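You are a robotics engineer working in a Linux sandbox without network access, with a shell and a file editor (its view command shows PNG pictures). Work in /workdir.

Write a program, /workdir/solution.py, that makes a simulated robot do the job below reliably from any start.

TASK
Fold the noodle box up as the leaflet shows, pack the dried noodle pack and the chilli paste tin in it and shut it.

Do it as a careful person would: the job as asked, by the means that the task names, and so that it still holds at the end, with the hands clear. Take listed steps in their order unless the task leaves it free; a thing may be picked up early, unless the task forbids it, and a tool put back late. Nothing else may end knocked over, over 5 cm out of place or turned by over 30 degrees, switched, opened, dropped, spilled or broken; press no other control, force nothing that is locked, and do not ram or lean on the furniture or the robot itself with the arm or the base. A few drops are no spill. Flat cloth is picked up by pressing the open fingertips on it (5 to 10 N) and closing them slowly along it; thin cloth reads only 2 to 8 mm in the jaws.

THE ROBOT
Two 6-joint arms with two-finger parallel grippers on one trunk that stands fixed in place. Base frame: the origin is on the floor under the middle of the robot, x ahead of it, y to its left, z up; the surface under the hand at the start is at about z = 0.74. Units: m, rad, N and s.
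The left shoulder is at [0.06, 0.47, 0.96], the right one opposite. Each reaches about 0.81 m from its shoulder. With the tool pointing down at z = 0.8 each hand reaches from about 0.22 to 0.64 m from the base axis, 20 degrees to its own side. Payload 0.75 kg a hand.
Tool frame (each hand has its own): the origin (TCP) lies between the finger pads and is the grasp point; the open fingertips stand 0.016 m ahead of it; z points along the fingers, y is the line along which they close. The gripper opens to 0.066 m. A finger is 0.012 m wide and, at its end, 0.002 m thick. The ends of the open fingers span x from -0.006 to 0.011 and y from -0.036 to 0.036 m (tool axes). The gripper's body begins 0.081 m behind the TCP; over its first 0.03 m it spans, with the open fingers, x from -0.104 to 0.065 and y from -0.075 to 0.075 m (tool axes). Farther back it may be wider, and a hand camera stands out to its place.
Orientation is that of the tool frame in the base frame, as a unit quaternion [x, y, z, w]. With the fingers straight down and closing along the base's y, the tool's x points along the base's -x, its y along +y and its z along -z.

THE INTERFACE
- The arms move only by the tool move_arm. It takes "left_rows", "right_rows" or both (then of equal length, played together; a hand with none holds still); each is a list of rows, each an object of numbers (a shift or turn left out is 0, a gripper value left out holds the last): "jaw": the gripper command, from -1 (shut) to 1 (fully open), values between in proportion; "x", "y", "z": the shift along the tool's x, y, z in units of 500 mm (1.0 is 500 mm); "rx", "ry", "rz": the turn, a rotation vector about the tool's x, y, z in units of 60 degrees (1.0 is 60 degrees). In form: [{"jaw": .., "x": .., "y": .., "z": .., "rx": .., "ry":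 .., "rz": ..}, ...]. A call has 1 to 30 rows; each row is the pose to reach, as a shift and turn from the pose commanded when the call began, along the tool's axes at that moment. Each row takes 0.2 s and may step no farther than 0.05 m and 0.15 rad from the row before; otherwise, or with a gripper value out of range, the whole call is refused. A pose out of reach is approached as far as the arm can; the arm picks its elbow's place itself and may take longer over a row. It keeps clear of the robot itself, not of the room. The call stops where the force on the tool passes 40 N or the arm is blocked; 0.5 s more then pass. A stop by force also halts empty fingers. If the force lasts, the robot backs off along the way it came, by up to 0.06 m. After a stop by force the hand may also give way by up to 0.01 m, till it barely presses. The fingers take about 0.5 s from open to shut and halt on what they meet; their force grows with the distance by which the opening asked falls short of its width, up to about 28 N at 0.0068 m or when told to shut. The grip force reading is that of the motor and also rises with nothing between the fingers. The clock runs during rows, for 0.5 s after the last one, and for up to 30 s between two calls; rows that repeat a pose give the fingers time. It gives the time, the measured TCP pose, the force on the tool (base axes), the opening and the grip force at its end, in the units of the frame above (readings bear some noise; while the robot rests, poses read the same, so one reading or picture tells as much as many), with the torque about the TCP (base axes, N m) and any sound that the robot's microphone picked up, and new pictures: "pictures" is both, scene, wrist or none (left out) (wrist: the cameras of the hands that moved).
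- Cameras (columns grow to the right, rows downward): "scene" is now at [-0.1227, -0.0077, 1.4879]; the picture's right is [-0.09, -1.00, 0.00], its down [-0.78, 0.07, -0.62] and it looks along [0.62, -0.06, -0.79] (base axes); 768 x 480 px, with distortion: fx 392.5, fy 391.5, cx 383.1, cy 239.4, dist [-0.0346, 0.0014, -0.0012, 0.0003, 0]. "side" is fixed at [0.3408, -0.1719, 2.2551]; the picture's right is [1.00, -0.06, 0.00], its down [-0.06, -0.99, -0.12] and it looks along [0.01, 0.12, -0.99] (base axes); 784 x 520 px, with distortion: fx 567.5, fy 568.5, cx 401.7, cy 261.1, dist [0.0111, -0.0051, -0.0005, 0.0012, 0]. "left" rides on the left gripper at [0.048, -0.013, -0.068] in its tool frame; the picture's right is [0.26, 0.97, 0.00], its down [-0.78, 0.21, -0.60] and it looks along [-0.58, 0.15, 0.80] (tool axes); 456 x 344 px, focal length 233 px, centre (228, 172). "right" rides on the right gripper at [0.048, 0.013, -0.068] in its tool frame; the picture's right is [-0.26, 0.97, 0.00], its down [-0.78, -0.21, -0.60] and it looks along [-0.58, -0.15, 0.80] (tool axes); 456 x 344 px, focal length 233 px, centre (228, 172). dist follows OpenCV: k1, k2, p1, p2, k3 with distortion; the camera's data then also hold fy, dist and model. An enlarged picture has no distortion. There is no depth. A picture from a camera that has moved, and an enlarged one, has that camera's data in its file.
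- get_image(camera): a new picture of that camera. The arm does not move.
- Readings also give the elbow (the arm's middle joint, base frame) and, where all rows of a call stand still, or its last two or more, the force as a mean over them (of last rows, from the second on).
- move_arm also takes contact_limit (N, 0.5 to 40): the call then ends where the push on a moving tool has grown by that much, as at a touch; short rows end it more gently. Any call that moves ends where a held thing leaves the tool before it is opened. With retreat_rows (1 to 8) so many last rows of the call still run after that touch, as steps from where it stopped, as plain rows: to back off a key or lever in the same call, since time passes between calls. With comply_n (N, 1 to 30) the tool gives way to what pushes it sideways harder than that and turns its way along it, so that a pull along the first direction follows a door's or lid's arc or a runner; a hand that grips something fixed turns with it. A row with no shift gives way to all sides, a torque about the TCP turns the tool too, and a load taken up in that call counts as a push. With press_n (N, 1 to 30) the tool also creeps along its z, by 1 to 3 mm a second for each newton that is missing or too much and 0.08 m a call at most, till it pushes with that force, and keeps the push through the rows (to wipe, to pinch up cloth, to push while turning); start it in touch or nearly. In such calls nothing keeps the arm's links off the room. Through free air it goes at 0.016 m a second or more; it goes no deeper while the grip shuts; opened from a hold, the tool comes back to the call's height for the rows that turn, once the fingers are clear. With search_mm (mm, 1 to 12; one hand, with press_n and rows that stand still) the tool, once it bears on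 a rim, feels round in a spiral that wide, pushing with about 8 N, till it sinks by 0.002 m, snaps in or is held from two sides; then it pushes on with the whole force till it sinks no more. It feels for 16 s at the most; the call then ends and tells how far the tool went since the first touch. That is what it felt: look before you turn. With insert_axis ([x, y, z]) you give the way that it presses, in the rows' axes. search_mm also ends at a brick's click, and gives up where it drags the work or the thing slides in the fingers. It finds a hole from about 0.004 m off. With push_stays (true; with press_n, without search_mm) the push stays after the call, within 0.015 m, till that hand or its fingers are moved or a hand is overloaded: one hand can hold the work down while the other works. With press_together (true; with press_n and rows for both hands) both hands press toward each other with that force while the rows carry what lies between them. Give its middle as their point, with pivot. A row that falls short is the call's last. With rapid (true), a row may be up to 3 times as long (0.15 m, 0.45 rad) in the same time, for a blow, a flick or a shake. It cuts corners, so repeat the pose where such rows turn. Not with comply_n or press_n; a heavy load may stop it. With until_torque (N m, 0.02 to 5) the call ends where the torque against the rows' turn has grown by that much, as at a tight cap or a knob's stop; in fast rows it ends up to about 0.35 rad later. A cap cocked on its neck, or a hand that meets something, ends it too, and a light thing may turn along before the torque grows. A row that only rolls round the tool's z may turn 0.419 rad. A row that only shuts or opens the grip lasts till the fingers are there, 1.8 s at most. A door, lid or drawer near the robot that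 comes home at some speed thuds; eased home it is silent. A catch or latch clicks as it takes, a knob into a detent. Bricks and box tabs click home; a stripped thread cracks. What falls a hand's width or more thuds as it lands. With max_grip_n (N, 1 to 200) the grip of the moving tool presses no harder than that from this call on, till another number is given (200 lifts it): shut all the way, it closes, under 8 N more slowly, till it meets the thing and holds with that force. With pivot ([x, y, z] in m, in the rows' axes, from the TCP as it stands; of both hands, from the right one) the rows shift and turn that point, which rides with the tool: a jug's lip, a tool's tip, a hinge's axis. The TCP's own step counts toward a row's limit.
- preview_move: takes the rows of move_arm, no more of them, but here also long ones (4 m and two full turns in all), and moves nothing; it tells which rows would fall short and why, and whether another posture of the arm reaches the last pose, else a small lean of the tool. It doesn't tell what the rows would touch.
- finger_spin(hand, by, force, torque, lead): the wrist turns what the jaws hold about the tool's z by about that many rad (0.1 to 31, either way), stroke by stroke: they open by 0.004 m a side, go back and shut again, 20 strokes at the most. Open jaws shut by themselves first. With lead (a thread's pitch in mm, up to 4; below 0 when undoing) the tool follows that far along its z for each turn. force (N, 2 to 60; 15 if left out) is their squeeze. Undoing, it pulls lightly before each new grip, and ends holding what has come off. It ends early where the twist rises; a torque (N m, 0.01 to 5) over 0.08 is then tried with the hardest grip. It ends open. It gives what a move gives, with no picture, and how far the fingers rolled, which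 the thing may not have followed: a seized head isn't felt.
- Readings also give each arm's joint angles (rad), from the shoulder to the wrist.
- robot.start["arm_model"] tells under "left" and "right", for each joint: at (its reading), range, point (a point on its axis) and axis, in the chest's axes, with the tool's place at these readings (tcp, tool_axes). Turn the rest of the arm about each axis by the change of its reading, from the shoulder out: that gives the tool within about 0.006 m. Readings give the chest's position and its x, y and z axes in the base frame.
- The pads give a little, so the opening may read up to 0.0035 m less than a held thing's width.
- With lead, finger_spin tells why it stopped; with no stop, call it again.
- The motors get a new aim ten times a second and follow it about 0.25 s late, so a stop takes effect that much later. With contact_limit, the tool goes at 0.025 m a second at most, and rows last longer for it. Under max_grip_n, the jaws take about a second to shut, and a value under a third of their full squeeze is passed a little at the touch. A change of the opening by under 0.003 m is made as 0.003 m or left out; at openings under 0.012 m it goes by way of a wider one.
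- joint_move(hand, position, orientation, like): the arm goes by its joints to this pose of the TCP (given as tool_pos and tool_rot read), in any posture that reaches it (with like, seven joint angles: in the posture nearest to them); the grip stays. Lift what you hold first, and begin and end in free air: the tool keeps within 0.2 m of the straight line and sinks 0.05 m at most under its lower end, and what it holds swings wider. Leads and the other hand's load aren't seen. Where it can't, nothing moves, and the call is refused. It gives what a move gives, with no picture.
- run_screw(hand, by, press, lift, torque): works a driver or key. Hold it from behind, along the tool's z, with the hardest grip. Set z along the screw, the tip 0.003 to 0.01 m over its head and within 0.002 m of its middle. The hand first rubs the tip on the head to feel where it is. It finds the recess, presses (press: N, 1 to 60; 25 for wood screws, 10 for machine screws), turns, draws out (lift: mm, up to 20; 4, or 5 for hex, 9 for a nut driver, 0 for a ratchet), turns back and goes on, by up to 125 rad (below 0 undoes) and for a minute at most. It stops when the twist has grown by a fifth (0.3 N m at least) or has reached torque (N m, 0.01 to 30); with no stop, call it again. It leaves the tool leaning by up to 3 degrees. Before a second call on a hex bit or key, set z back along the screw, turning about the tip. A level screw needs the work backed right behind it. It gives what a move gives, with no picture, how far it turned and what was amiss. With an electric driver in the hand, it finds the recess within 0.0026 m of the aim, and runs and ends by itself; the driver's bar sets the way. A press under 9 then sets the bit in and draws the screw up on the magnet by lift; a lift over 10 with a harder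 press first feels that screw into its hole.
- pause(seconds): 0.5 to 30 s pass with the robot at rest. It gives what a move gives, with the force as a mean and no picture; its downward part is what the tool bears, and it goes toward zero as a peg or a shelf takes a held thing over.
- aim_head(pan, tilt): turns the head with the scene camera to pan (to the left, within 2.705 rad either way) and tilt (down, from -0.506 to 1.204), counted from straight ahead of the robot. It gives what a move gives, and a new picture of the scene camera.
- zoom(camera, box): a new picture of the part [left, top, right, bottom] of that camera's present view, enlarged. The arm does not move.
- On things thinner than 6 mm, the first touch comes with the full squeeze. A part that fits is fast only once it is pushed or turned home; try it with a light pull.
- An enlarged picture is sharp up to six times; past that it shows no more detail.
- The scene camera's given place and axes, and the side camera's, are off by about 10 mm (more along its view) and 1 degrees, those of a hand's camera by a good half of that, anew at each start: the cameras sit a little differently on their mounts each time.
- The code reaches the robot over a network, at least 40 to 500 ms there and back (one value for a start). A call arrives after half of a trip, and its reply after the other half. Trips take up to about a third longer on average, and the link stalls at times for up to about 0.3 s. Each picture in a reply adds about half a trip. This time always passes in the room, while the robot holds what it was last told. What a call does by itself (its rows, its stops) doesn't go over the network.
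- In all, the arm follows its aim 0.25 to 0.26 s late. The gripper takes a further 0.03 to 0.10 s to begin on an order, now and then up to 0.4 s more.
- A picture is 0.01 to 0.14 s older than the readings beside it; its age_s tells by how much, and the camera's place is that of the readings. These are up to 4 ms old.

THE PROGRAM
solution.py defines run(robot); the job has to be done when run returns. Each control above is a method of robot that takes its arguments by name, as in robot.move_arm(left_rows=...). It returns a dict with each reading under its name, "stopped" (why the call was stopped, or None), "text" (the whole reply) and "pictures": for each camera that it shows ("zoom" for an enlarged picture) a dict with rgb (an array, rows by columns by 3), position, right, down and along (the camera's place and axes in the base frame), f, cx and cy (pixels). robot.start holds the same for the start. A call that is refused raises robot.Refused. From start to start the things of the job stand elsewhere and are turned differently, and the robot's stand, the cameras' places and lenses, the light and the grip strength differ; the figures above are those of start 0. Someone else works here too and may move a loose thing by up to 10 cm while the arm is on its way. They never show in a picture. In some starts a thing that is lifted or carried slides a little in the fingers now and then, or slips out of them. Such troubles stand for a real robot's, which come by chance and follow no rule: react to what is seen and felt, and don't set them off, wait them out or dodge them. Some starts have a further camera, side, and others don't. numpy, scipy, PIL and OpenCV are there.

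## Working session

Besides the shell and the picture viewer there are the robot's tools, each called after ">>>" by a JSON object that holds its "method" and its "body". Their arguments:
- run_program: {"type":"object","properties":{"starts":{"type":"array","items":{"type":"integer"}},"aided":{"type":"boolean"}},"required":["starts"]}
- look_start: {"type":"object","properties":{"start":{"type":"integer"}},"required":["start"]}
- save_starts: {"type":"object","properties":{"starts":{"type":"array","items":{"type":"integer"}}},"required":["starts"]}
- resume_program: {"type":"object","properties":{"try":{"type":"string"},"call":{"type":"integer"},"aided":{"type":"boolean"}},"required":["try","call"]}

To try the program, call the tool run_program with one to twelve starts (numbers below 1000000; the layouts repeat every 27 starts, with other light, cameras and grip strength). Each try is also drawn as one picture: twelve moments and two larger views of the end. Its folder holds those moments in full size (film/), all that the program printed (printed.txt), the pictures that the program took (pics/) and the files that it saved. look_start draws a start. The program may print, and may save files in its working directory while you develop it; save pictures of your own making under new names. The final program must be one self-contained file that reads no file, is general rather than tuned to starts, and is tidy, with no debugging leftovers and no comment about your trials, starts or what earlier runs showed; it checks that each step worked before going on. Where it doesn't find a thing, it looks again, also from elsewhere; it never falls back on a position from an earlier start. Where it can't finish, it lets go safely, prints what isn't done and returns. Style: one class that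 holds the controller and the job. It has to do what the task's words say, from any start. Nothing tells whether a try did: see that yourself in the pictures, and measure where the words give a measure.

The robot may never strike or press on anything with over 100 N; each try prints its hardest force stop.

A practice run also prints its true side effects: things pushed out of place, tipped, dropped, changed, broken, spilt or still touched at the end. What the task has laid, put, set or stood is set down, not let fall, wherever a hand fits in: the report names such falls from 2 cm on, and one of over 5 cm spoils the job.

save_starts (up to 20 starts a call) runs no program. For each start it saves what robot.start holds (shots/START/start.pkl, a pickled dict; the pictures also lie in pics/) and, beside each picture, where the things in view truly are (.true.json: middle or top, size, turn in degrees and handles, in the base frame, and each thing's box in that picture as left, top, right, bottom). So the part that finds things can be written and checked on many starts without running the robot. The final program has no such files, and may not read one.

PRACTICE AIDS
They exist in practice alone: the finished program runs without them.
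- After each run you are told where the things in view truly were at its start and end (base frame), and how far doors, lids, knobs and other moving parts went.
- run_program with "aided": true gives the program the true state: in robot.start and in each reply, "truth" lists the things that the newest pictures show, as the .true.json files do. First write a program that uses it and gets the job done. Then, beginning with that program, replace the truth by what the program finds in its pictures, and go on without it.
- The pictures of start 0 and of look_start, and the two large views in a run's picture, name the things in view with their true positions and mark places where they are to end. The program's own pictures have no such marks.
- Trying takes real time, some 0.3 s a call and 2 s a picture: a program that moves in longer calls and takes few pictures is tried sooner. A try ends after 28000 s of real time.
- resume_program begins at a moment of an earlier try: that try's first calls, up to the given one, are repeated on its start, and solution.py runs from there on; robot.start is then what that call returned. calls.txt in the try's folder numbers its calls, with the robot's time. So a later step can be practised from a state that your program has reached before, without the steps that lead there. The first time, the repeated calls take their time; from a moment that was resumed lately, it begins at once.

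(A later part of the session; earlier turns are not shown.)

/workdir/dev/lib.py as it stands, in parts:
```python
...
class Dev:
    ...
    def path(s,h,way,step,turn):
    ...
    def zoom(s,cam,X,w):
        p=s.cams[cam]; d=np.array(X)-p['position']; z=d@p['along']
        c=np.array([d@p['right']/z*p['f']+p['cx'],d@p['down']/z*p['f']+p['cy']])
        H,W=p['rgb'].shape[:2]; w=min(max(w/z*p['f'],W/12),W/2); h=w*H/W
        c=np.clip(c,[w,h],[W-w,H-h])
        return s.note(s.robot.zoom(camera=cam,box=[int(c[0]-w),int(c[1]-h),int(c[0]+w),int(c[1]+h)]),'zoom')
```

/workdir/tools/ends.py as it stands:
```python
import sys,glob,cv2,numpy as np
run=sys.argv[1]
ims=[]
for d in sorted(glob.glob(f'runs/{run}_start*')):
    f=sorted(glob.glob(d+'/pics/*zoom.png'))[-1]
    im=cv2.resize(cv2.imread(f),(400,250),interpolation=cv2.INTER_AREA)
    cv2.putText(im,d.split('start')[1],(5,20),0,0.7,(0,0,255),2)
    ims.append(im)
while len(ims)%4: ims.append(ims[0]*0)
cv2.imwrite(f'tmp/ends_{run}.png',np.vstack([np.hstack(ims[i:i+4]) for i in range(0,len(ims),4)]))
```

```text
truly, at the start (base frame, m): noodle box middle [0.449, -0.014, 0.741], turned -177.0 degrees; dried noodle pack middle [0.525, 0.363, 0.749], turned -138.0 degrees; noodle box inside top [0.449, -0.016, 0.742], turned -177.0 degrees; chilli paste tin middle [0.473, -0.365, 0.748], turned 9.0 degrees; noodle box right back ear middle [0.324, -0.095, 0.741], turned to 0.0 degrees (shut 90.0, open 0.0); noodle box right side middle [0.327, -0.02, 0.741], turned to -0.0 degrees (shut 90.0, open 0.0); noodle box back wall middle [0.454, -0.107, 0.741], turned to -0.0 degrees (shut 90.0, open 0.0); noodle box lid middle [0.458, -0.198, 0.741], turned to 0.0 degrees (shut 90.0, open 0.0); noodle box lid tongue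 middle [0.462, -0.268, 0.741], turned to 0.0 degrees (shut 90.0, open 0.0); noodle box right front ear middle [0.323, 0.066, 0.741], turned to -0.0 degrees (shut 90.0, open 0.0); noodle box inner wall middle [0.441, 0.148, 0.741], turned to -0.0 degrees (shut 90.0, open 0.0); noodle box wall top middle [0.443, 0.113, 0.741], turned to -0.0 degrees (shut 90.0, open 0.0); noodle box front wall middle [0.444, 0.078, 0.741], turned to -0.0 degrees (shut 90.0, open 0.0); noodle box left back ear middle [0.581, -0.082, 0.741], turned to 0.0 degrees (shut 90.0, open 0.0); noodle box left side middle [0.571, -0.008, 0.741], turned to 0.0 degrees (shut 90.0, open 0.0); noodle box left front ear middle [0.566, 0.079, 0.741], turned to -0.0 degrees (shut 90.0, open 0.0)
truly, at the end (base frame, m): noodle box middle [0.416, 0.028, 0.741], turned -180.0 degrees; dried noodle pack middle [0.418, -0.003, 0.751], turned -180.0 degrees; chilli paste tin middle [0.39, 0.053, 0.75], turned -96.0 degrees; noodle box wall top middle [0.416, 0.086, 0.803], turned to 91.0 degrees (shut 90.0, open 0.0); noodle box lid tongue middle [0.416, 0.086, 0.793], turned to 81.6 degrees (shut 90.0, open 0.0); noodle box right front ear middle [0.352, 0.086, 0.772], turned to 90.4 degrees (shut 90.0, open 0.0); noodle box front wall middle [0.416, 0.09, 0.772], turned to 89.2 degrees (shut 90.0, open 0.0); noodle box inner wall middle [0.416, 0.082, 0.772], turned to 90.2 degrees (shut 90.0, open 0.0); noodle box left front ear middle [0.48, 0.087, 0.772], turned to 90.1 degrees (shut 90.0, open 0.0)
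truly, parts that move: noodle box right back ear turns from 90 (shut) to 0 (open) degrees: 0 at the start, 0 to 147.6 on the way, 89.9 at the end; noodle box right side turns from 90 (shut) to 0 (open) degrees: -0 at the start, -0 to 145 on the way, 89.1 at the end; noodle box back wall turns from 90 (shut) to 0 (open) degrees: -0 at the start, -0.7 to 90.5 on the way, 90.3 at the end; noodle box lid turns from 90 (shut) to 0 (open) degrees: 0 at the start, -0.1 to 89.9 on the way, 89.9 at the end; noodle box lid tongue turns from 90 (shut) to 0 (open) degrees: 0 at the start, 0 to 115.3 on the way, 81.6 at the end; noodle box right front ear turns from 90 (shut) to 0 (open) degrees: -0 at the start, -8.1 to 149.1 on the way, 90.4 at the end; noodle box inner wall turns from 90 (shut) to 0 (open) degrees: -0 at the start, -0 to 98 on the way, 90.2 at the end; noodle box wall top turns from 90 (shut) to 0 (open) degrees: -0 at the start, -0 to 102.1 on the way, 91 at the end
The box is folded, packed and shut.

start 179: the program ran to its end; ended at 1205 s after 510 calls; force stops 1, the hardest at 40 N; side effects: none; picture: runs/066_start179/film.png
truly, at the start (base frame, m): noodle box middle [0.35, 0.146, 0.741], turned -164.0 degrees; dried noodle pack middle [0.437, 0.378, 0.749], turned -57.0 degrees; noodle box inside top [0.351, 0.143, 0.742], turned -164.0 degrees; chilli paste tin middle [0.345, -0.393, 0.748], turned -145.0 degrees; noodle box lid middle [0.402, -0.03, 0.741], turned to 0.0 degrees (shut 90.0, open 0.0); noodle box lid tongue middle [0.422, -0.098, 0.741], turned to 0.0 degrees (shut 90.0, open 0.0); noodle box left front ear middle [0.442, 0.263, 0.741], turned to -0.0 degrees (shut 90.0, open 0.0); noodle box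 back wall middle [0.376, 0.056, 0.741], turned to -0.0 degrees (shut 90.0, open 0.0); noodle box right back ear middle [0.247, 0.038, 0.741], turned to 0.0 degrees (shut 90.0, open 0.0); noodle box wall top middle [0.314, 0.268, 0.741], turned to -0.0 degrees (shut 90.0, open 0.0); noodle box front wall middle [0.324, 0.235, 0.741], turned to -0.0 degrees (shut 90.0, open 0.0); noodle box inner wall middle [0.304, 0.301, 0.741], turned to -0.0 degrees (shut 90.0, open 0.0); noodle box left side middle [0.467, 0.181, 0.741], turned to 0.0 degrees (shut 90.0, open 0.0); noodle box right side middle [0.233, 0.112, 0.741], turned to 0.0 degrees (shut 90.0, open 0.0); noodle box left back ear middle [0.495, 0.111, 0.741], turned to 0.0 degrees (shut 90.0, open 0.0); noodle box right front ear middle [0.209, 0.194, 0.741], turned to -0.0 degrees (shut 90.0, open 0.0)
truly, at the end (base frame, m): noodle box middle [0.409, 0.022, 0.741], turned 179.0 degrees; dried noodle pack middle [0.41, -0.01, 0.751], turned 179.0 degrees; noodle box inside top [0.409, 0.019, 0.742], turned 179.0 degrees; chilli paste tin middle [0.384, 0.048, 0.75], turned 110.0 degrees; noodle box wall top middle [0.41, 0.08, 0.803], turned to 91.4 degrees (shut 90.0, open 0.0); noodle box lid tongue middle [0.41, 0.08, 0.793], turned to 81.6 degrees (shut 90.0, open 0.0); noodle box right front ear middle [0.346, 0.082, 0.772], turned to 89.8 degrees (shut 90.0, open 0.0); noodle box front wall middle [0.41, 0.084, 0.772], turned to 89.2 degrees (shut 90.0, open 0.0); noodle box inner wall middle [0.41, 0.076, 0.772], turned to 89.8 degrees (shut 90.0, open 0.0); noodle box left front ear middle [0.474, 0.08, 0.772], turned to 89.8 degrees (shut 90.0, open 0.0); noodle box right back ear middle [0.332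, -0.035, 0.779], turned to 89.9 degrees (shut 90.0, open 0.0)
truly, parts that move: noodle box lid turns from 90 (shut) to 0 (open) degrees: 0 at the start, -0.7 to 89.9 on the way, 89.9 at the end; noodle box lid tongue turns from 90 (shut) to 0 (open) degrees: 0 at the start, 0 to 115.7 on the way, 81.6 at the end; noodle box left front ear turns from 90 (shut) to 0 (open) degrees: -0 at the start, -16.2 to 150.1 on the way, 89.8 at the end; noodle box back wall turns from 90 (shut) to 0 (open) degrees: -0 at the start, -0.7 to 90.4 on the way, 90.3 at the end; noodle box right back ear turns from 90 (shut) to 0 (open) degrees: 0 at the start, -0.4 to 141.6 on the way, 89.9 at the end; noodle box wall top turns from 90 (shut) to 0 (open) degrees: -0 at the start, -0 to 102 on the way, 91.4 at the end; noodle box front wall turns from 90 (shut) to 0 (open) degrees: -0 at the start, -0.1 to 90.4 on the way, 89.2 at the end; noodle box inner wall turns from 90 (shut) to 0 (open) degrees: -0 at the start, -0.1 to 105 on the way, 89.8 at the end
While rolling the front wall over: a move was stopped: stopped in row 2 (left hand): the force on the tool passed its limit at 40 N (the readings are from after the stop); the commanded pose is now the measured one
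The box is folded, packed and shut.

start 180: the program ran to its end; ended at 933 s after 355 calls; force stops 0; side effects: none; picture: runs/066_start180/film.png
truly, at the start (base frame, m): noodle box middle [0.447, 0.017, 0.741], turned -170.0 degrees; dried noodle pack middle [0.453, 0.313, 0.749], turned -78.0 degrees; noodle box inside top [0.448, 0.015, 0.742], turned -170.0 degrees; chilli paste tin middle [0.535, -0.357, 0.748], turned 83.0 degrees; noodle box right back ear middle [0.333, -0.078, 0.741], turned to 0.0 degrees (shut 90.0, open 0.0); noodle box right front ear middle [0.313, 0.082, 0.741], turned to -0.0 degrees (shut 90.0, open 0.0); noodle box right side middle [0.327, -0.003, 0.741], turned to 0.0 degrees (shut 90.0, open 0.0); noodle box wall top middle [0.426, 0.143, 0.741], turned to -0.0 degrees (shut 90.0, open 0.0); noodle box front wall middle [0.432, 0.108, 0.741], turned to -0.0 degrees (shut 90.0, open 0.0); noodle box inner wall middle [0.42, 0.177, 0.741], turned to -0.0 degrees (shut 90.0, open 0.0); noodle box back wall middle [0.463, -0.075, 0.741], turned to -0.0 degrees (shut 90.0, open 0.0); noodle box lid middle [0.478, -0.164, 0.741], turned to 0.0 degrees (shut 90.0, open 0.0); noodle box lid tongue middle [0.49, -0.234, 0.741], turned to 0.0 degrees (shut 90.0, open 0.0); noodle box left front ear middle [0.552, 0.123, 0.741], turned to -0.0 degrees (shut 90.0, open 0.0); noodle box left side middle [0.568, 0.038, 0.741], turned to 0.0 degrees (shut 90.0, open 0.0); noodle box left back ear middle [0.587, -0.035, 0.741], turned to 0.0 degrees (shut 90.0, open 0.0)
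truly, at the end (base frame, m): noodle box middle [0.41, 0.017, 0.741], turned 178.0 degrees; dried noodle pack middle [0.41, -0.015, 0.751], turned 178.0 degrees; chilli paste tin middle [0.387, 0.044, 0.75], turned 126.0 degrees; noodle box wall top middle [0.412, 0.075, 0.803], turned to 90.2 degrees (shut 90.0, open 0.0); noodle box lid tongue middle [0.412, 0.075, 0.793], turned to 81.7 degrees (shut 90.0, open 0.0); noodle box right front ear middle [0.348, 0.078, 0.772], turned to 90.2 degrees (shut 90.0, open 0.0); noodle box front wall middle [0.412, 0.078, 0.772], turned to 89.1 degrees (shut 90.0, open 0.0); noodle box inner wall middle [0.412, 0.071, 0.772], turned to 90.9 degrees (shut 90.0, open 0.0); noodle box left front ear middle [0.476, 0.073, 0.772], turned to 90.2 degrees (shut 90.0, open 0.0)
truly, parts that move: noodle box right back ear turns from 90 (shut) to 0 (open) degrees: 0 at the start, -1.4 to 145.1 on the way, 90.2 at the end; noodle box right front ear turns from 90 (shut) to 0 (open) degrees: -0 at the start, -9.1 to 149.5 on the way, 90.2 at the end; noodle box right side turns from 90 (shut) to 0 (open) degrees: 0 at the start, 0 to 145.5 on the way, 89 at the end; noodle box wall top turns from 90 (shut) to 0 (open) degrees: -0 at the start, -0.1 to 101.3 on the way, 90.2 at the end; noodle box front wall turns from 90 (shut) to 0 (open) degrees: -0 at the start, -0.1 to 90.5 on the way, 89.1 at the end; noodle box inner wall turns from 90 (shut) to 0 (open) degrees: -0 at the start, -0 to 98.2 on the way, 90.9 at the end; noodle box back wall turns from 90 (shut) to 0 (open) degrees: -0 at the start, -0.6 to 90.5 on the way, 90.4 at the end; noodle box lid turns from 90 (shut) to 0 (open) degrees: 0 at the start, -0.1 to 89.7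 on the way, 89.7 at the end
The box is folded, packed and shut.

start 181: the program ran to its end; ended at 888 s after 340 calls; force stops 0; side effects: none; picture: runs/066_start181/film.png
truly, at the start (base frame, m): noodle box middle [0.406, 0.007, 0.741], turned 165.0 degrees; dried noodle pack middle [0.49, 0.358, 0.749], turned 123.0 degrees; noodle box inside top [0.405, 0.004, 0.742], turned 165.0 degrees; chilli paste tin middle [0.467, -0.406, 0.748], turned -108.0 degrees; noodle box right front ear middle [0.311, 0.122, 0.741], turned to -0.0 degrees (shut 90.0, open 0.0); noodle box right side middle [0.288, 0.039, 0.741], turned to 0.0 degrees (shut 90.0, open 0.0); noodle box front wall middle [0.43, 0.096, 0.741], turned to -0.0 degrees (shut 90.0, open 0.0); noodle box wall top middle [0.439, 0.13, 0.741], turned to -0.0 degrees (shut 90.0, open 0.0); noodle box inner wall middle [0.448, 0.163, 0.741], turned to -0.0 degrees (shut 90.0, open 0.0); noodle box lid middle [0.359, -0.171, 0.741], turned to 0.0 degrees (shut 90.0, open 0.0); noodle box back wall middle [0.382, -0.083, 0.741], turned to -0.0 degrees (shut 90.0, open 0.0); noodle box right back ear middle [0.262, -0.032, 0.741], turned to 0.0 degrees (shut 90.0, open 0.0); noodle box lid tongue middle [0.34, -0.239, 0.741], turned to 0.0 degrees (shut 90.0, open 0.0); noodle box left back ear middle [0.511, -0.099, 0.741], turned to 0.0 degrees (shut 90.0, open 0.0); noodle box left front ear middle [0.546, 0.059, 0.741], turned to -0.0 degrees (shut 90.0, open 0.0); noodle box left side middle [0.524, -0.025, 0.741], turned to 0.0 degrees (shut 90.0, open 0.0)
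truly, at the end (base frame, m): noodle box middle [0.406, 0.024, 0.741], turned 179.0 degrees; dried noodle pack middle [0.409, -0.007, 0.751], turned -1.0 degrees; noodle box inside top [0.406, 0.022, 0.742], turned 179.0 degrees; chilli paste tin middle [0.383, 0.05, 0.75], turned 147.0 degrees; noodle box wall top middle [0.408, 0.082, 0.803], turned to 91.6 degrees (shut 90.0, open 0.0); noodle box lid tongue middle [0.408, 0.082, 0.793], turned to 81.6 degrees (shut 90.0, open 0.0); noodle box right front ear middle [0.344, 0.084, 0.772], turned to 91.3 degrees (shut 90.0, open 0.0); noodle box front wall middle [0.408, 0.086, 0.772], turned to 89.2 degrees (shut 90.0, open 0.0); noodle box inner wall middle [0.407, 0.079, 0.772], turned to 89.6 degrees (shut 90.0, open 0.0); noodle box left front ear middle [0.472, 0.082, 0.772], turned to 89.5 degrees (shut 90.0, open 0.0)
truly, parts that move: noodle box right front ear turns from 90 (shut) to 0 (open) degrees: -0 at the start, -6.4 to 148.3 on the way, 91.3 at the end; noodle box right side turns from 90 (shut) to 0 (open) degrees: 0 at the start, 0 to 143.8 on the way, 89.2 at the end; noodle box front wall turns from 90 (shut) to 0 (open) degrees: -0 at the start, -0.3 to 90.4 on the way, 89.2 at the end; noodle box wall top turns from 90 (shut) to 0 (open) degrees: -0 at the start, -0 to 102.1 on the way, 91.6 at the end; noodle box inner wall turns from 90 (shut) to 0 (open) degrees: -0 at the start, -0 to 100.5 on the way, 89.6 at the end; noodle box lid turns from 90 (shut) to 0 (open) degrees: 0 at the start, -0.1 to 89.9 on the way, 89.9 at the end; noodle box back wall turns from 90 (shut) to 0 (open) degrees: -0 at the start, -0.7 to 90.5 on the way, 90.3 at the end; noodle box right back ear turns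 from 90 (shut) to 0 (open) degrees: 0 at the start, 0 to 143.7 on the way, 89.9 at the end
The box is folded, packed and shut.

start 182: the program ran to its end; ended at 897 s after 378 calls; force stops 0; side effects: none; picture: runs/066_start182/film.png
truly, at the start (base frame, m): noodle box middle [0.443, 0.11, 0.741], turned 158.0 degrees; dried noodle pack middle [0.518, 0.465, 0.749], turned 162.0 degrees; noodle box inside top [0.442, 0.108, 0.742], turned 158.0 degrees; chilli paste tin middle [0.445, -0.302, 0.748], turned -138.0 degrees; noodle box lid tongue middle [0.348, -0.126, 0.741], turned to 0.0 degrees (shut 90.0, open 0.0); noodle box lid middle [0.374, -0.061, 0.741], turned to 0.0 degrees (shut 90.0, open 0.0); noodle box back wall middle [0.408, 0.023, 0.741], turned to -0.0 degrees (shut 90.0, open 0.0); noodle box right back ear middle [0.295, 0.089, 0.741], turned to 0.0 degrees (shut 90.0, open 0.0); noodle box right front ear middle [0.362, 0.236, 0.741], turned to -0.0 degrees (shut 90.0, open 0.0); noodle box inner wall middle [0.504, 0.26, 0.741], turned to -0.0 degrees (shut 90.0, open 0.0); noodle box wall top middle [0.491, 0.228, 0.741], turned to -0.0 degrees (shut 90.0, open 0.0); noodle box left back ear middle [0.535, -0.007, 0.741], turned to 0.0 degrees (shut 90.0, open 0.0); noodle box front wall middle [0.478, 0.196, 0.741], turned to -0.0 degrees (shut 90.0, open 0.0); noodle box right side middle [0.33, 0.156, 0.741], turned to 0.0 degrees (shut 90.0, open 0.0); noodle box left side middle [0.556, 0.065, 0.741], turned to 0.0 degrees (shut 90.0, open 0.0); noodle box left front ear middle [0.588, 0.145, 0.741], turned to -0.0 degrees (shut 90.0, open 0.0)
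truly, at the end (base frame, m): noodle box middle [0.412, 0.025, 0.741], turned 179.0 degrees; dried noodle pack middle [0.412, -0.008, 0.751], turned -1.0 degrees; noodle box inside top [0.412, 0.023, 0.742], turned 179.0 degrees; chilli paste tin middle [0.393, 0.052, 0.75], turned 100.0 degrees; noodle box wall top middle [0.413, 0.083, 0.803], turned to 89.3 degrees (shut 90.0, open 0.0); noodle box lid tongue middle [0.413, 0.083, 0.793], turned to 81.8 degrees (shut 90.0, open 0.0); noodle box right front ear middle [0.349, 0.085, 0.772], turned to 89.9 degrees (shut 90.0, open 0.0); noodle box front wall middle [0.413, 0.087, 0.772], turned to 89.1 degrees (shut 90.0, open 0.0); noodle box inner wall middle [0.413, 0.08, 0.773], turned to 91.9 degrees (shut 90.0, open 0.0); noodle box left front ear middle [0.477, 0.083, 0.772], turned to 89.9 degrees (shut 90.0, open 0.0)
truly, parts that move: noodle box lid tongue turns from 90 (shut) to 0 (open) degrees: 0 at the start, 0 to 114.6 on the way, 81.8 at the end; noodle box lid turns from 90 (shut) to 0 (open) degrees: 0 at the start, -0.1 to 89.7 on the way, 89.7 at the end; noodle box back wall turns from 90 (shut) to 0 (open) degrees: -0 at the start, -0.7 to 90.5 on the way, 90.4 at the end; noodle box right back ear turns from 90 (shut) to 0 (open) degrees: 0 at the start, 0 to 145.1 on the way, 90.1 at the end; noodle box right front ear turns from 90 (shut) to 0 (open) degrees: -0 at the start, -8.4 to 149 on the way, 89.9 at the end; noodle box inner wall turns from 90 (shut) to 0 (open) degrees: -0 at the start, -0 to 98.7 on the way, 91.9 at the end; noodle box wall top turns from 90 (shut) to 0 (open) degrees: -0 at the start, -0 to 101.3 on the way, 89.3 at the end; noodle box left back ear turns from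 90 (shut) to 0 (open) degrees: 0 at the start, -1.6 to 149.7 on the way, 90.6 at the end
While packing the noodles: a move was stopped: stopped in row 7 (left hand): the held thing left the tool; the commanded pose is now the measured one
The box is folded, packed and shut.

start 183: the program ran to its end; ended at 840 s after 348 calls; force stops 0; side effects: none; picture: runs/066_start183/film.png
truly, at the start (base frame, m): noodle box middle [0.478, 0.015, 0.741], turned 175.0 degrees; dried noodle pack middle [0.516, 0.361, 0.749], turned -13.0 degrees; noodle box inside top [0.477, 0.012, 0.742], turned 175.0 degrees; chilli paste tin middle [0.478, -0.355, 0.748], turned -119.0 degrees; noodle box lid tongue middle [0.454, -0.239, 0.741], turned to 0.0 degrees (shut 90.0, open 0.0); noodle box lid middle [0.46, -0.168, 0.741], turned to 0.0 degrees (shut 90.0, open 0.0); noodle box back wall middle [0.469, -0.078, 0.741], turned to -0.0 degrees (shut 90.0, open 0.0); noodle box right back ear middle [0.342, -0.047, 0.741], turned to 0.0 degrees (shut 90.0, open 0.0); noodle box left back ear middle [0.599, -0.071, 0.741], turned to 0.0 degrees (shut 90.0, open 0.0); noodle box right side middle [0.356, 0.027, 0.741], turned to 0.0 degrees (shut 90.0, open 0.0); noodle box right front ear middle [0.364, 0.112, 0.741], turned to -0.0 degrees (shut 90.0, open 0.0); noodle box left side middle [0.599, 0.004, 0.741], turned to 0.0 degrees (shut 90.0, open 0.0); noodle box wall top middle [0.489, 0.142, 0.741], turned to -0.0 degrees (shut 90.0, open 0.0); noodle box inner wall middle [0.493, 0.176, 0.741], turned to -0.0 degrees (shut 90.0, open 0.0); noodle box front wall middle [0.486, 0.107, 0.741], turned to -0.0 degrees (shut 90.0, open 0.0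); noodle box left front ear middle [0.607, 0.09, 0.741], turned to -0.0 degrees (shut 90.0, open 0.0)
truly, at the end (base frame, m): noodle box middle [0.419, 0.019, 0.741], turned 179.0 degrees; dried noodle pack middle [0.419, -0.013, 0.751], turned 179.0 degrees; noodle box inside top [0.419, 0.016, 0.742], turned 179.0 degrees; chilli paste tin middle [0.393, 0.046, 0.75], turned 135.0 degrees; noodle box wall top middle [0.42, 0.077, 0.803], turned to 91.3 degrees (shut 90.0, open 0.0); noodle box lid tongue middle [0.42, 0.077, 0.793], turned to 81.6 degrees (shut 90.0, open 0.0); noodle box right front ear middle [0.356, 0.079, 0.772], turned to 89.9 degrees (shut 90.0, open 0.0); noodle box front wall middle [0.42, 0.08, 0.772], turned to 89.2 degrees (shut 90.0, open 0.0); noodle box inner wall middle [0.42, 0.073, 0.772], turned to 89.9 degrees (shut 90.0, open 0.0); noodle box right back ear middle [0.343, -0.039, 0.779], turned to 89.9 degrees (shut 90.0, open 0.0)
truly, parts that move: noodle box lid tongue turns from 90 (shut) to 0 (open) degrees: 0 at the start, 0 to 115.2 on the way, 81.6 at the end; noodle box lid turns from 90 (shut) to 0 (open) degrees: 0 at the start, -0.1 to 89.9 on the way, 89.9 at the end; noodle box back wall turns from 90 (shut) to 0 (open) degrees: -0 at the start, -0.8 to 90.5 on the way, 90.3 at the end; noodle box right back ear turns from 90 (shut) to 0 (open) degrees: 0 at the start, -0.6 to 144 on the way, 89.9 at the end; noodle box left back ear turns from 90 (shut) to 0 (open) degrees: 0 at the start, 0 to 150.9 on the way, 89.9 at the end; noodle box right side turns from 90 (shut) to 0 (open) degrees: 0 at the start, 0 to 145.8 on the way, 89.2 at the end; noodle box right front ear turns from 90 (shut) to 0 (open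) degrees: -0 at the start, -9.6 to 148.9 on the way, 89.9 at the end; noodle box left side turns from 90 (shut) to 0 (open) degrees: 0 at the start, 0 to 148.1 on the way, 89.2 at the end
The box is folded, packed and shut.

start 184: the program ran to its end; ended at 868 s after 370 calls; force stops 0; side effects: none; picture: runs/066_start184/film.png
truly, at the start (base frame, m): noodle box middle [0.35, 0.145, 0.741], turned -28.0 degrees; dried noodle pack middle [0.299, 0.369, 0.749], turned -98.0 degrees; noodle box inside top [0.352, 0.148, 0.742], turned -28.0 degrees; chilli paste tin middle [0.358, -0.347, 0.748], turned -77.0 degrees; noodle box inner wall middle [0.274, 0.003, 0.741], turned to -0.0 degrees (shut 90.0, open 0.0); noodle box wall top middle [0.29, 0.033, 0.741], turned to -0.0 degrees (shut 90.0, open 0.0); noodle box front wall middle [0.307, 0.064, 0.741], turned to -0.0 degrees (shut 90.0, open 0.0); noodle box right front ear middle [0.417, 0.012, 0.741], turned to -0.0 degrees (shut 90.0, open 0.0); noodle box left front ear middle [0.202, 0.127, 0.741], turned to -0.0 degrees (shut 90.0, open 0.0); noodle box lid middle [0.437, 0.308, 0.741], turned to 0.0 degrees (shut 90.0, open 0.0); noodle box right side middle [0.458, 0.088, 0.741], turned to 0.0 degrees (shut 90.0, open 0.0); noodle box lid tongue middle [0.47, 0.37, 0.741], turned to 0.0 degrees (shut 90.0, open 0.0); noodle box back wall middle [0.394, 0.228, 0.741], turned to -0.0 degrees (shut 90.0, open 0.0); noodle box left back ear middle [0.272, 0.272, 0.741], turned to 0.0 degrees (shut 90.0, open 0.0); noodle box left side middle [0.243, 0.203, 0.741], turned to 0.0 degrees (shut 90.0, open 0.0); noodle box right back ear middle [0.499, 0.151, 0.741],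 turned to 0.0 degrees (shut 90.0, open 0.0)
truly, at the end (base frame, m): noodle box middle [0.416, -0.035, 0.741], turned 4.0 degrees; dried noodle pack middle [0.412, -0.002, 0.751], turned -177.0 degrees; chilli paste tin middle [0.39, -0.063, 0.75], turned -15.0 degrees; noodle box wall top middle [0.42, -0.093, 0.803], turned to 91.3 degrees (shut 90.0, open 0.0); noodle box lid tongue middle [0.42, -0.093, 0.793], turned to 81.6 degrees (shut 90.0, open 0.0); noodle box left front ear middle [0.356, -0.097, 0.772], turned to 91.0 degrees (shut 90.0, open 0.0); noodle box front wall middle [0.42, -0.096, 0.772], turned to 89.1 degrees (shut 90.0, open 0.0); noodle box inner wall middle [0.42, -0.089, 0.772], turned to 89.9 degrees (shut 90.0, open 0.0); noodle box right front ear middle [0.484, -0.09, 0.772], turned to 89.5 degrees (shut 90.0, open 0.0)
truly, parts that move: noodle box inner wall turns from 90 (shut) to 0 (open) degrees: -0 at the start, -0 to 103.2 on the way, 89.9 at the end; noodle box wall top turns from 90 (shut) to 0 (open) degrees: -0 at the start, -0 to 101.9 on the way, 91.3 at the end; noodle box front wall turns from 90 (shut) to 0 (open) degrees: -0 at the start, -0.1 to 90.4 on the way, 89.1 at the end; noodle box right front ear turns from 90 (shut) to 0 (open) degrees: -0 at the start, -17.6 to 150 on the way, 89.5 at the end; noodle box left front ear turns from 90 (shut) to 0 (open) degrees: -0 at the start, -9.8 to 148.8 on the way, 91 at the end; noodle box lid turns from 90 (shut) to 0 (open) degrees: 0 at the start, -0.1 to 89.8 on the way, 89.8 at the end; noodle box right side turns from 90 (shut) to 0 (open) degrees: 0 at the start, 0 to 149.1 on the way, 89.3 at the end; noodle box lid tongue turns from 90 (shut) to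 0 (open) degrees: 0 at the start, 0 to 115.9 on the way, 81.6 at the end
While clearing the work place: the dried noodle pack is not where it was seen
The box is folded, packed and shut.

start 185: the program ran to its end; ended at 1000 s after 398 calls; force stops 0; side effects: none; picture: runs/066_start185/film.png
truly, at the start (base frame, m): noodle box middle [0.397, 0.004, 0.741], turned 155.0 degrees; dried noodle pack middle [0.367, 0.331, 0.749], turned 38.0 degrees; noodle box inside top [0.395, 0.002, 0.742], turned 155.0 degrees; chilli paste tin middle [0.418, -0.346, 0.748], turned 53.0 degrees; noodle box right front ear middle [0.323, 0.134, 0.741], turned to -0.0 degrees (shut 90.0, open 0.0); noodle box right side middle [0.286, 0.056, 0.741], turned to 0.0 degrees (shut 90.0, open 0.0); noodle box front wall middle [0.436, 0.088, 0.741], turned to -0.0 degrees (shut 90.0, open 0.0); noodle box wall top middle [0.451, 0.119, 0.741], turned to -0.0 degrees (shut 90.0, open 0.0); noodle box lid middle [0.318, -0.162, 0.741], turned to 0.0 degrees (shut 90.0, open 0.0); noodle box inner wall middle [0.466, 0.151, 0.741], turned to -0.0 degrees (shut 90.0, open 0.0); noodle box back wall middle [0.357, -0.08, 0.741], turned to -0.0 degrees (shut 90.0, open 0.0); noodle box lid tongue middle [0.288, -0.226, 0.741], turned to 0.0 degrees (shut 90.0, open 0.0); noodle box right back ear middle [0.248, -0.009, 0.741], turned to 0.0 degrees (shut 90.0, open 0.0); noodle box left back ear middle [0.481, -0.119, 0.741], turned to 0.0 degrees (shut 90.0, open 0.0); noodle box left front ear middle [0.543, 0.03, 0.741], turned to -0.0 degrees (shut 90.0, open 0.0); noodle box left side middle [0.507, -0.048, 0.741], turned to 0.0 degrees (shut 90.0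, open 0.0)
truly, at the end (base frame, m): noodle box middle [0.41, 0.023, 0.741], turned -180.0 degrees; dried noodle pack middle [0.411, -0.01, 0.751], turned -179.0 degrees; noodle box inside top [0.41, 0.02, 0.742], turned -180.0 degrees; chilli paste tin middle [0.388, 0.048, 0.75], turned -51.0 degrees; noodle box wall top middle [0.41, 0.081, 0.803], turned to 91.3 degrees (shut 90.0, open 0.0); noodle box lid tongue middle [0.41, 0.081, 0.793], turned to 81.5 degrees (shut 90.0, open 0.0); noodle box right front ear middle [0.346, 0.081, 0.772], turned to 90.1 degrees (shut 90.0, open 0.0); noodle box front wall middle [0.41, 0.084, 0.772], turned to 89.3 degrees (shut 90.0, open 0.0); noodle box inner wall middle [0.41, 0.077, 0.772], turned to 89.9 degrees (shut 90.0, open 0.0); noodle box left front ear middle [0.474, 0.082, 0.772], turned to 90.3 degrees (shut 90.0, open 0.0); noodle box right back ear middle [0.335, -0.036, 0.779], turned to 89.8 degrees (shut 90.0, open 0.0)
truly, parts that move: noodle box right front ear turns from 90 (shut) to 0 (open) degrees: -0 at the start, -10.1 to 148.8 on the way, 90.1 at the end; noodle box right side turns from 90 (shut) to 0 (open) degrees: 0 at the start, 0 to 146 on the way, 89.2 at the end; noodle box front wall turns from 90 (shut) to 0 (open) degrees: -0 at the start, -0.1 to 90.5 on the way, 89.3 at the end; noodle box wall top turns from 90 (shut) to 0 (open) degrees: -0 at the start, -0 to 101.8 on the way, 91.3 at the end; noodle box lid turns from 90 (shut) to 0 (open) degrees: 0 at the start, -0.1 to 90 on the way, 90 at the end; noodle box inner wall turns from 90 (shut) to 0 (open) degrees: -0 at the start, -0.1 to 100.6 on the way, 89.9 at the end; noodle box back wall turns from 90 (shut) to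 0 (open) degrees: -0 at the start, -1 to 90.5 on the way, 90.3 at the end; noodle box lid tongue turns from 90 (shut) to 0 (open) degrees: 0 at the start, 0 to 115.1 on the way, 81.5 at the end
The box is folded, packed and shut.

start 186: the program ran to its end; ended at 951 s after 366 calls; force stops 0; side effects: none; picture: runs/066_start186/film.png
truly, at the start (base frame, m): noodle box middle [0.428, -0.071, 0.741], turned 169.0 degrees; dried noodle pack middle [0.372, 0.369, 0.749], turned -28.0 degrees; noodle box inside top [0.427, -0.074, 0.742], turned 169.0 degrees; chilli paste tin middle [0.507, -0.313, 0.748], turned 72.0 degrees; noodle box back wall middle [0.41, -0.163, 0.741], turned to -0.0 degrees (shut 90.0, open 0.0); noodle box lid middle [0.393, -0.252, 0.741], turned to 0.0 degrees (shut 90.0, open 0.0); noodle box right back ear middle [0.287, -0.12, 0.741], turned to 0.0 degrees (shut 90.0, open 0.0); noodle box lid tongue middle [0.379, -0.321, 0.741], turned to 0.0 degrees (shut 90.0, open 0.0); noodle box right side middle [0.308, -0.048, 0.741], turned to 0.0 degrees (shut 90.0, open 0.0); noodle box left back ear middle [0.54, -0.17, 0.741], turned to 0.0 degrees (shut 90.0, open 0.0); noodle box left side middle [0.548, -0.095, 0.741], turned to 0.0 degrees (shut 90.0, open 0.0); noodle box right front ear middle [0.325, 0.037, 0.741], turned to -0.0 degrees (shut 90.0, open 0.0); noodle box front wall middle [0.446, 0.019, 0.741], turned to -0.0 degrees (shut 90.0, open 0.0); noodle box wall top middle [0.452, 0.054, 0.741], turned to -0.0 degrees (shut 90.0, open 0.0); noodle box left front ear middle [0.564, -0.01, 0.741], turned to -0.0 degrees (shut 90.0, open 0.0); noodle box inner wall middle [0.459, 0.087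, 0.741], turned to -0.0 degrees (shut 90.0, open 0.0)
truly, at the end (base frame, m): noodle box middle [0.405, 0.022, 0.741], turned 179.0 degrees; dried noodle pack middle [0.405, -0.011, 0.751], turned 179.0 degrees; noodle box inside top [0.404, 0.019, 0.742], turned 179.0 degrees; chilli paste tin middle [0.379, 0.048, 0.75], turned -34.0 degrees; noodle box wall top middle [0.406, 0.08, 0.803], turned to 90.0 degrees (shut 90.0, open 0.0); noodle box lid tongue middle [0.406, 0.08, 0.793], turned to 81.8 degrees (shut 90.0, open 0.0); noodle box right front ear middle [0.342, 0.081, 0.772], turned to 91.6 degrees (shut 90.0, open 0.0); noodle box front wall middle [0.406, 0.083, 0.772], turned to 89.1 degrees (shut 90.0, open 0.0); noodle box inner wall middle [0.406, 0.076, 0.772], turned to 91.1 degrees (shut 90.0, open 0.0); noodle box left front ear middle [0.47, 0.079, 0.772], turned to 90.5 degrees (shut 90.0, open 0.0)
truly, parts that move: noodle box back wall turns from 90 (shut) to 0 (open) degrees: -0 at the start, -0.6 to 90.6 on the way, 90.5 at the end; noodle box lid turns from 90 (shut) to 0 (open) degrees: 0 at the start, -0.1 to 89.7 on the way, 89.7 at the end; noodle box right back ear turns from 90 (shut) to 0 (open) degrees: 0 at the start, -0.5 to 146.3 on the way, 92.4 at the end; noodle box lid tongue turns from 90 (shut) to 0 (open) degrees: 0 at the start, 0 to 115.3 on the way, 81.8 at the end; noodle box right side turns from 90 (shut) to 0 (open) degrees: 0 at the start, 0 to 145.7 on the way, 89 at the end; noodle box left back ear turns from 90 (shut) to 0 (open) degrees: 0 at the start, -3.4 to 151 on the way, 93.1 at the end; noodle box left side turns from 90 (shut) to 0 (open) degrees: 0 at the start, 0 to 147.9 on the way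, 89 at the end; noodle box right front ear turns from 90 (shut) to 0 (open) degrees: -0 at the start, -9.5 to 148.8 on the way, 91.6 at the end
The box is folded, packed and shut.
```

```bash
cd /workdir && python3 tools/ends.py 066 && ls runs/066_start179/pics | grep png | sed -n 38,200p | tr '\n' ' '; echo; python3 - <<'E'
import cv2,numpy as np,glob,os
fs=[f for f in sorted(glob.glob('runs/066_start179/pics/*zoom.png'))]
print(len(fs))
out=[]
for f in fs[2:]:
    im=cv2.resize(cv2.imread(f),(200,125),interpolation=cv2.INTER_AREA)
    cv2.putText(im,os.path.basename(f)[:3],(3,14),0,0.5,(0,0,255),2)
    out.append(im)
while len(out)%9: out.append(out[0]*0)
cv2.imwrite('tmp/s179.png',np.vstack([np.hstack(out[i:i+9]) for i in range(0,len(out),9)]))
E
```

```text
104_left.png 109_left.png 114_scene.png 115_scene.png 116_zoom.png 118_zoom.png 120_zoom.png 125_zoom.png 128_zoom.png 131_zoom.png 148_zoom.png 151_zoom.png 154_zoom.png 163_zoom.png 168_zoom.png 171_zoom.png 180_zoom.png 182_zoom.png 184_zoom.png 189_zoom.png 191_zoom.png 194_zoom.png 205_zoom.png 210_zoom.png 213_zoom.png 220_zoom.png 227_zoom.png 232_zoom.png 234_zoom.png 239_zoom.png 241_zoom.png 245_zoom.png 252_zoom.png 259_zoom.png 263_zoom.png 266_zoom.png 292_zoom.png 314_zoom.png 316_zoom.png 319_zoom.png 343_zoom.png 366_zoom.png 390_zoom.png 413_zoom.png 437_zoom.png 460_zoom.png 464_zoom.png 470_zoom.png 472_zoom.png 484_zoom.png 494_zoom.png 498_scene.png 500_zoom.png 505_zoom.png 506_scene.png 507_zoom.png 509_left.png 511_left.png 514_left.png 519_left.png 523_zoom.png 524_scene.png 525_scene.png 526_scene.png 527_scene.png 528_zoom.png 530_right.png 533_right.png 538_right.png 542_zoom.png 543_scene.png 545_zoom.png 550_zoom.png 555_zoom.png 561_zoom.png 562_zoom.png 
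61
```

View /workdir/tmp/s179.png

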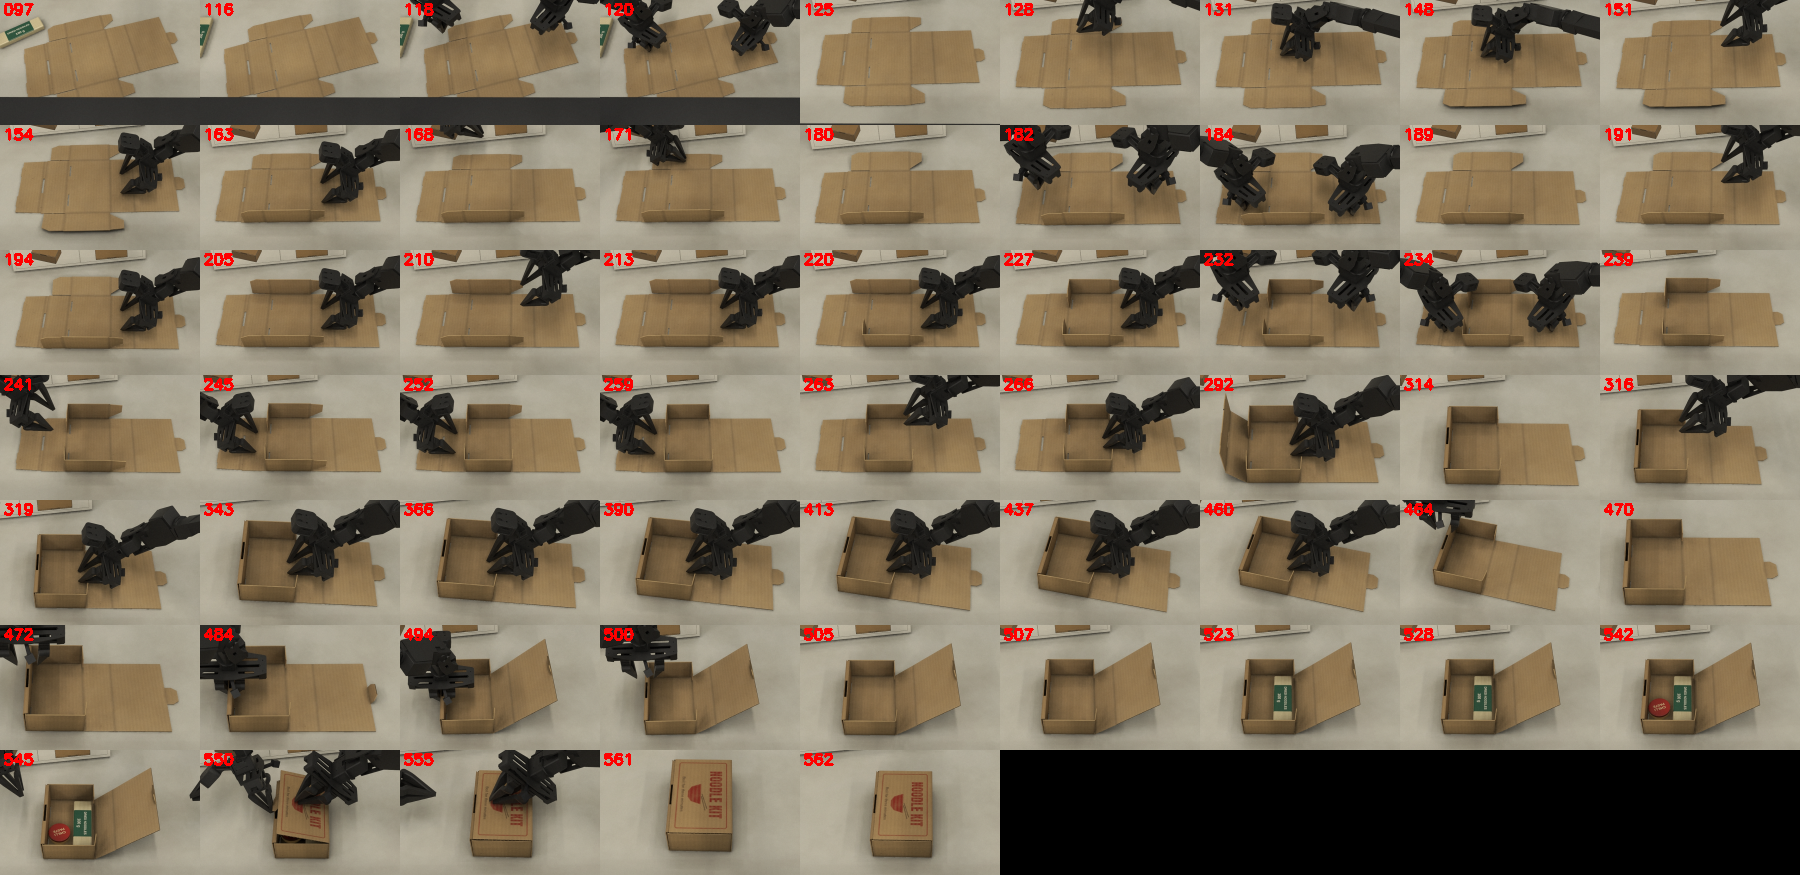

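View /workdir/tmp/ends_066.png

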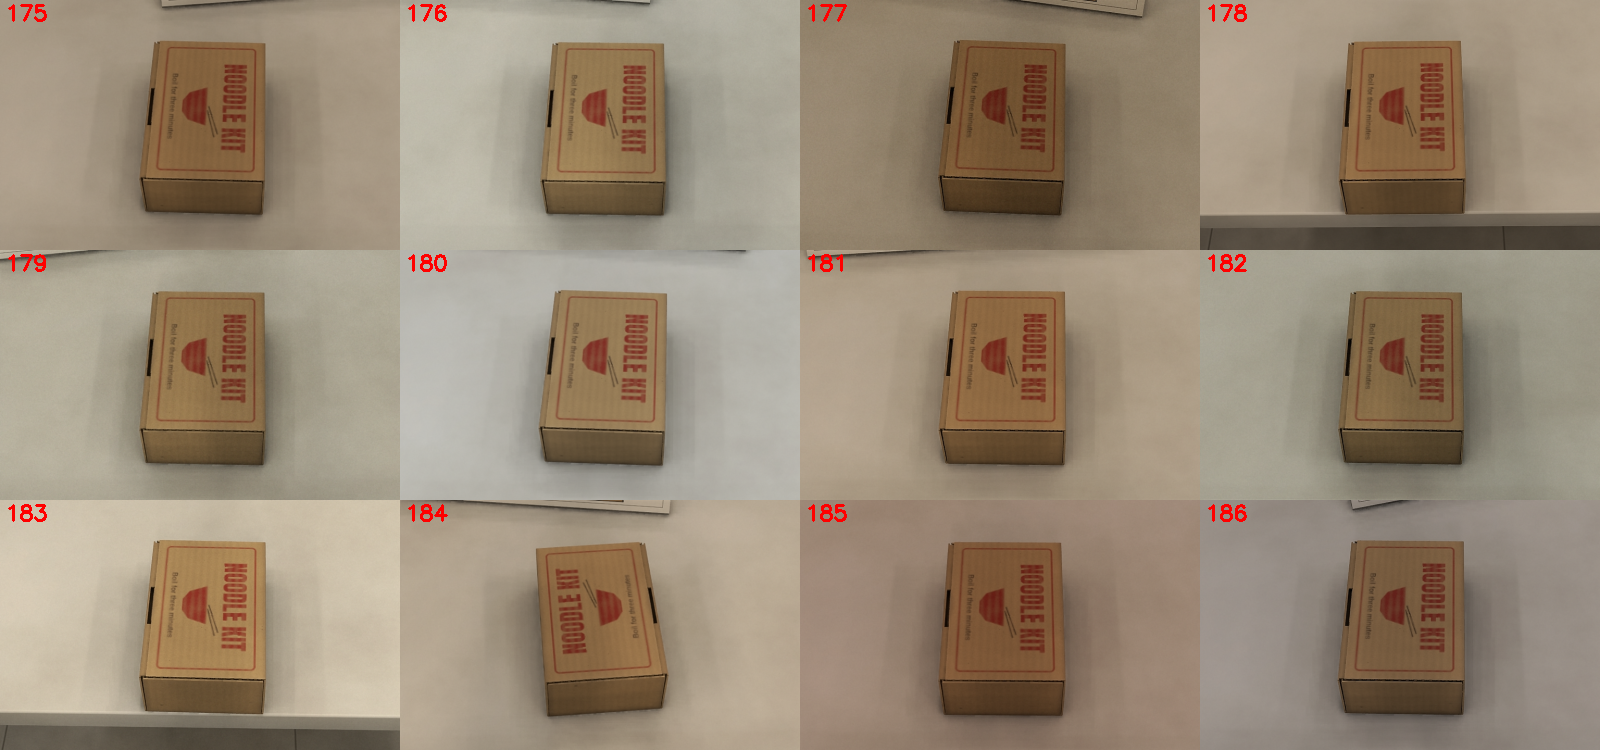

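```bash
cd /workdir && d=runs/066_start179; grep -n "zoom" $d/calls.txt | sed -n 28,42p | tr '\n' ';'; echo; awk '$1>=255 && $1<=305' $d/calls.txt | tr '\n' ';'; echo; cat src/z_dev.py | head -60
```

```text
199:199 421.3 s zoom;204:204 431.4 s zoom;206:206 435.5 s zoom;209:209 439.4 s zoom;215:215 466.6 s zoom;221:221 494.4 s zoom;225:225 505.1 s zoom;228:228 508.9 s zoom;251:251 576.6 s zoom;272:272 624.7 s zoom;274:274 630.6 s zoom;277:277 634.4 s zoom;299:299 686.3 s zoom;321:321 739.7 s zoom;343:343 793.8 s zoom;
255 587.3 s move_arm;256 591.9 s move_arm;257 598.5 s pause;258 601.3 s move_arm;259 603.4 s move_arm;260 604.7 s move_arm;261 606.7 s move_arm;262 608.1 s move_arm;263 610.4 s move_arm;264 612.4 s move_arm;265 613.3 s move_arm;266 615.8 s move_arm;267 617.0 s move_arm;268 618.9 s joint_move;269 621.1 s move_arm;270 622.5 s move_arm;271 624.6 s joint_move;272 624.7 s zoom;273 630.5 s move_arm;274 630.6 s zoom;275 633.0 s move_arm;276 634.2 s move_arm;277 634.4 s zoom;278 638.6 s move_arm;279 640.3 s move_arm;280 641.9 s move_arm;281 643.5 s move_arm;282 648.2 s move_arm;283 654.8 s pause;284 657.0 s move_arm;285 659.5 s move_arm;286 661.5 s move_arm;287 662.9 s move_arm;288 665.2 s move_arm;289 667.2 s move_arm;290 668.6 s move_arm;291 670.9 s move_arm;292 672.9 s move_arm;293 674.4 s move_arm;294 676.6 s move_arm;295 678.6 s move_arm;296 680.1 s move_arm;297 682.7 s move_arm;298 686.1 s move_arm;299 686.3 s zoom;300 691.9 s move_arm;301 693.7 s move_arm;302 695.3 s move_arm;303 697.0 s move_arm;304 701.6 s move_arm;305 708.3 s pause;


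# ================================================================ development only
import pickle, sys, copy, base64, time
np.set_printoptions(precision=4,suppress=True,linewidth=170)
NAMES={'side-':'left side','side+':'right side','front ear-':'left front ear','front ear+':'right front ear','back ear-':'left back ear','back ear+':'right back ear','front':'front wall','top':'wall top','inner':'inner wall','back':'back wall','lid':'lid','tongue':'lid tongue'}
SHORT={'side-':'S-','side+':'S+','front ear-':'F-','front ear+':'F+','back ear-':'B-','back ear+':'B+','front':'FW','top':'WT','inner':'IW','back':'BW','lid':'LID','tongue':'TG'}
class Dev(NoodleBoxJob):
    use_truth=True; first=0; last=99; once=False
    def __init__(s,robot):
        s.truth={}; s.n=0; s.T=np.zeros(3); s.records=[]; s.zooms=0; s.old={}; s.logf=open('log.txt','a')
        for t in robot.start.get('truth') or []: s.truth[t['name']]=t
        super().__init__(robot)
    def log(s,*a,loud=False):
        print(*a,file=s.logf,flush=True)
        if loud: print(*a)
    def call(s,control,**a):
        r=super().call(control,**a); s.n+=1; s.zooms+=control=='zoom'
        for t in r.get('truth') or []: s.truth[t['name']]=t
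        for l in r.get('text','').split('\n'):
            if l and control in('move_arm','joint_move','pause') and not l.startswith(('clock','left_','right_','chest','head pan','stops so','left joints allow','right joints allow')) and 'times; it has' not in l: s.log('   TXT',s.n,l[:200])
        return r
    def true_box(s):
        t=s.truth; b=t['noodle box']; c=np.array(b['centre'][:2]); yaw=b['yaw']*DEG
        if 'noodle box left side' in t and 'noodle box right side' in t:
            d=np.array(t['noodle box right side']['pivot'])-t['noodle box left side']['pivot']; y2=np.arctan2(d[1],d[0])
            if abs(wrap(y2-yaw))<0.8*DEG: yaw+=np.clip(wrap(y2-yaw),-.5*DEG,.5*DEG)
        return np.array([*c,yaw])
    def mapped(s,t): return np.array([*(rot_z(s.T[2])[:2,:2]@t[:2]+s.T[:2]),t[2]+s.T[2]])
    def now(s,n):
        if s.mirror<0: n=n.translate(str.maketrans('+-','-+'))
        return s.truth.get('noodle box '+NAMES[n],{}).get('now',0)
    def angles(s):
        o=[]
        for k,v in SHORT.items():
            a=s.now(k)
            if abs(a-s.old.get(k,0))>1.2: o.append(f"{v}={a:.{int(abs(a)<5)}f}"); s.old[k]=a
        return ' '.join(o)
    def calibrate(s):
        super().calibrate()
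        s.log('cal mirror',s.mirror); [s.log((s.arm_error[h]*1000).round(0)) for h in HANDS]
        if s.truth:
            t=s.true_box(); a=wrap(s.box[2]-t[2]); s.T=np.array([*(s.box[:2]-rot_z(a)[:2,:2]@t[:2]),a]); s.log('cal vs truth',((s.box-t)[:2]*1000).round(1),round(a/DEG,2))
    def move(s,ways,**o):
        try: super().move(ways,**o)
        finally:
            f=getattr(s,"frame_up",sys._getframe(1)); t=f"[{s.n}] {f.f_code.co_name}:{f.f_lineno}"
            for h in ways:
                p=s.local(s.pose(h)[0]); e=p-s.local(s.aim[h][0])
                t+=f" {h[0]} {p[0]:.0f} {p[1]:.0f} {p[2]:.1f} e {e[0]:.0f} {e[1]:.0f} {e[2]:.0f} g{s.opening(h):.0f}"
            if s.truth and s.found_at:
                b=s.mapped(s.true_box()); d=s.local(np.array([*b[:2],TABLE_Z])); tl=s.truth['noodle box']['tilt']
                t+=f" |box {d[0]:.0f} {d[1]:.0f} {wrap(b[2]-s.box[2])/DEG:.1f}"+(f" tilt {tl}" if tl else '')+' '+s.angles()
            s.log(t,'F',*[f"{np.linalg.norm(s.reading[h+'_contact_force']):.0f}" for h in HANDS])
    def measure(s,view,expected):
        s.quality=super().measure(view,expected); return s.quality
    def look_at(s,points,margin):
        s.last_view=super().look_at(points,margin); return s.last_view
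    def observe(s,expected=None):
        before=s.box.copy(); prior=dict(s.folds); f=sys._getframe(1); t0=time.process_time()
```

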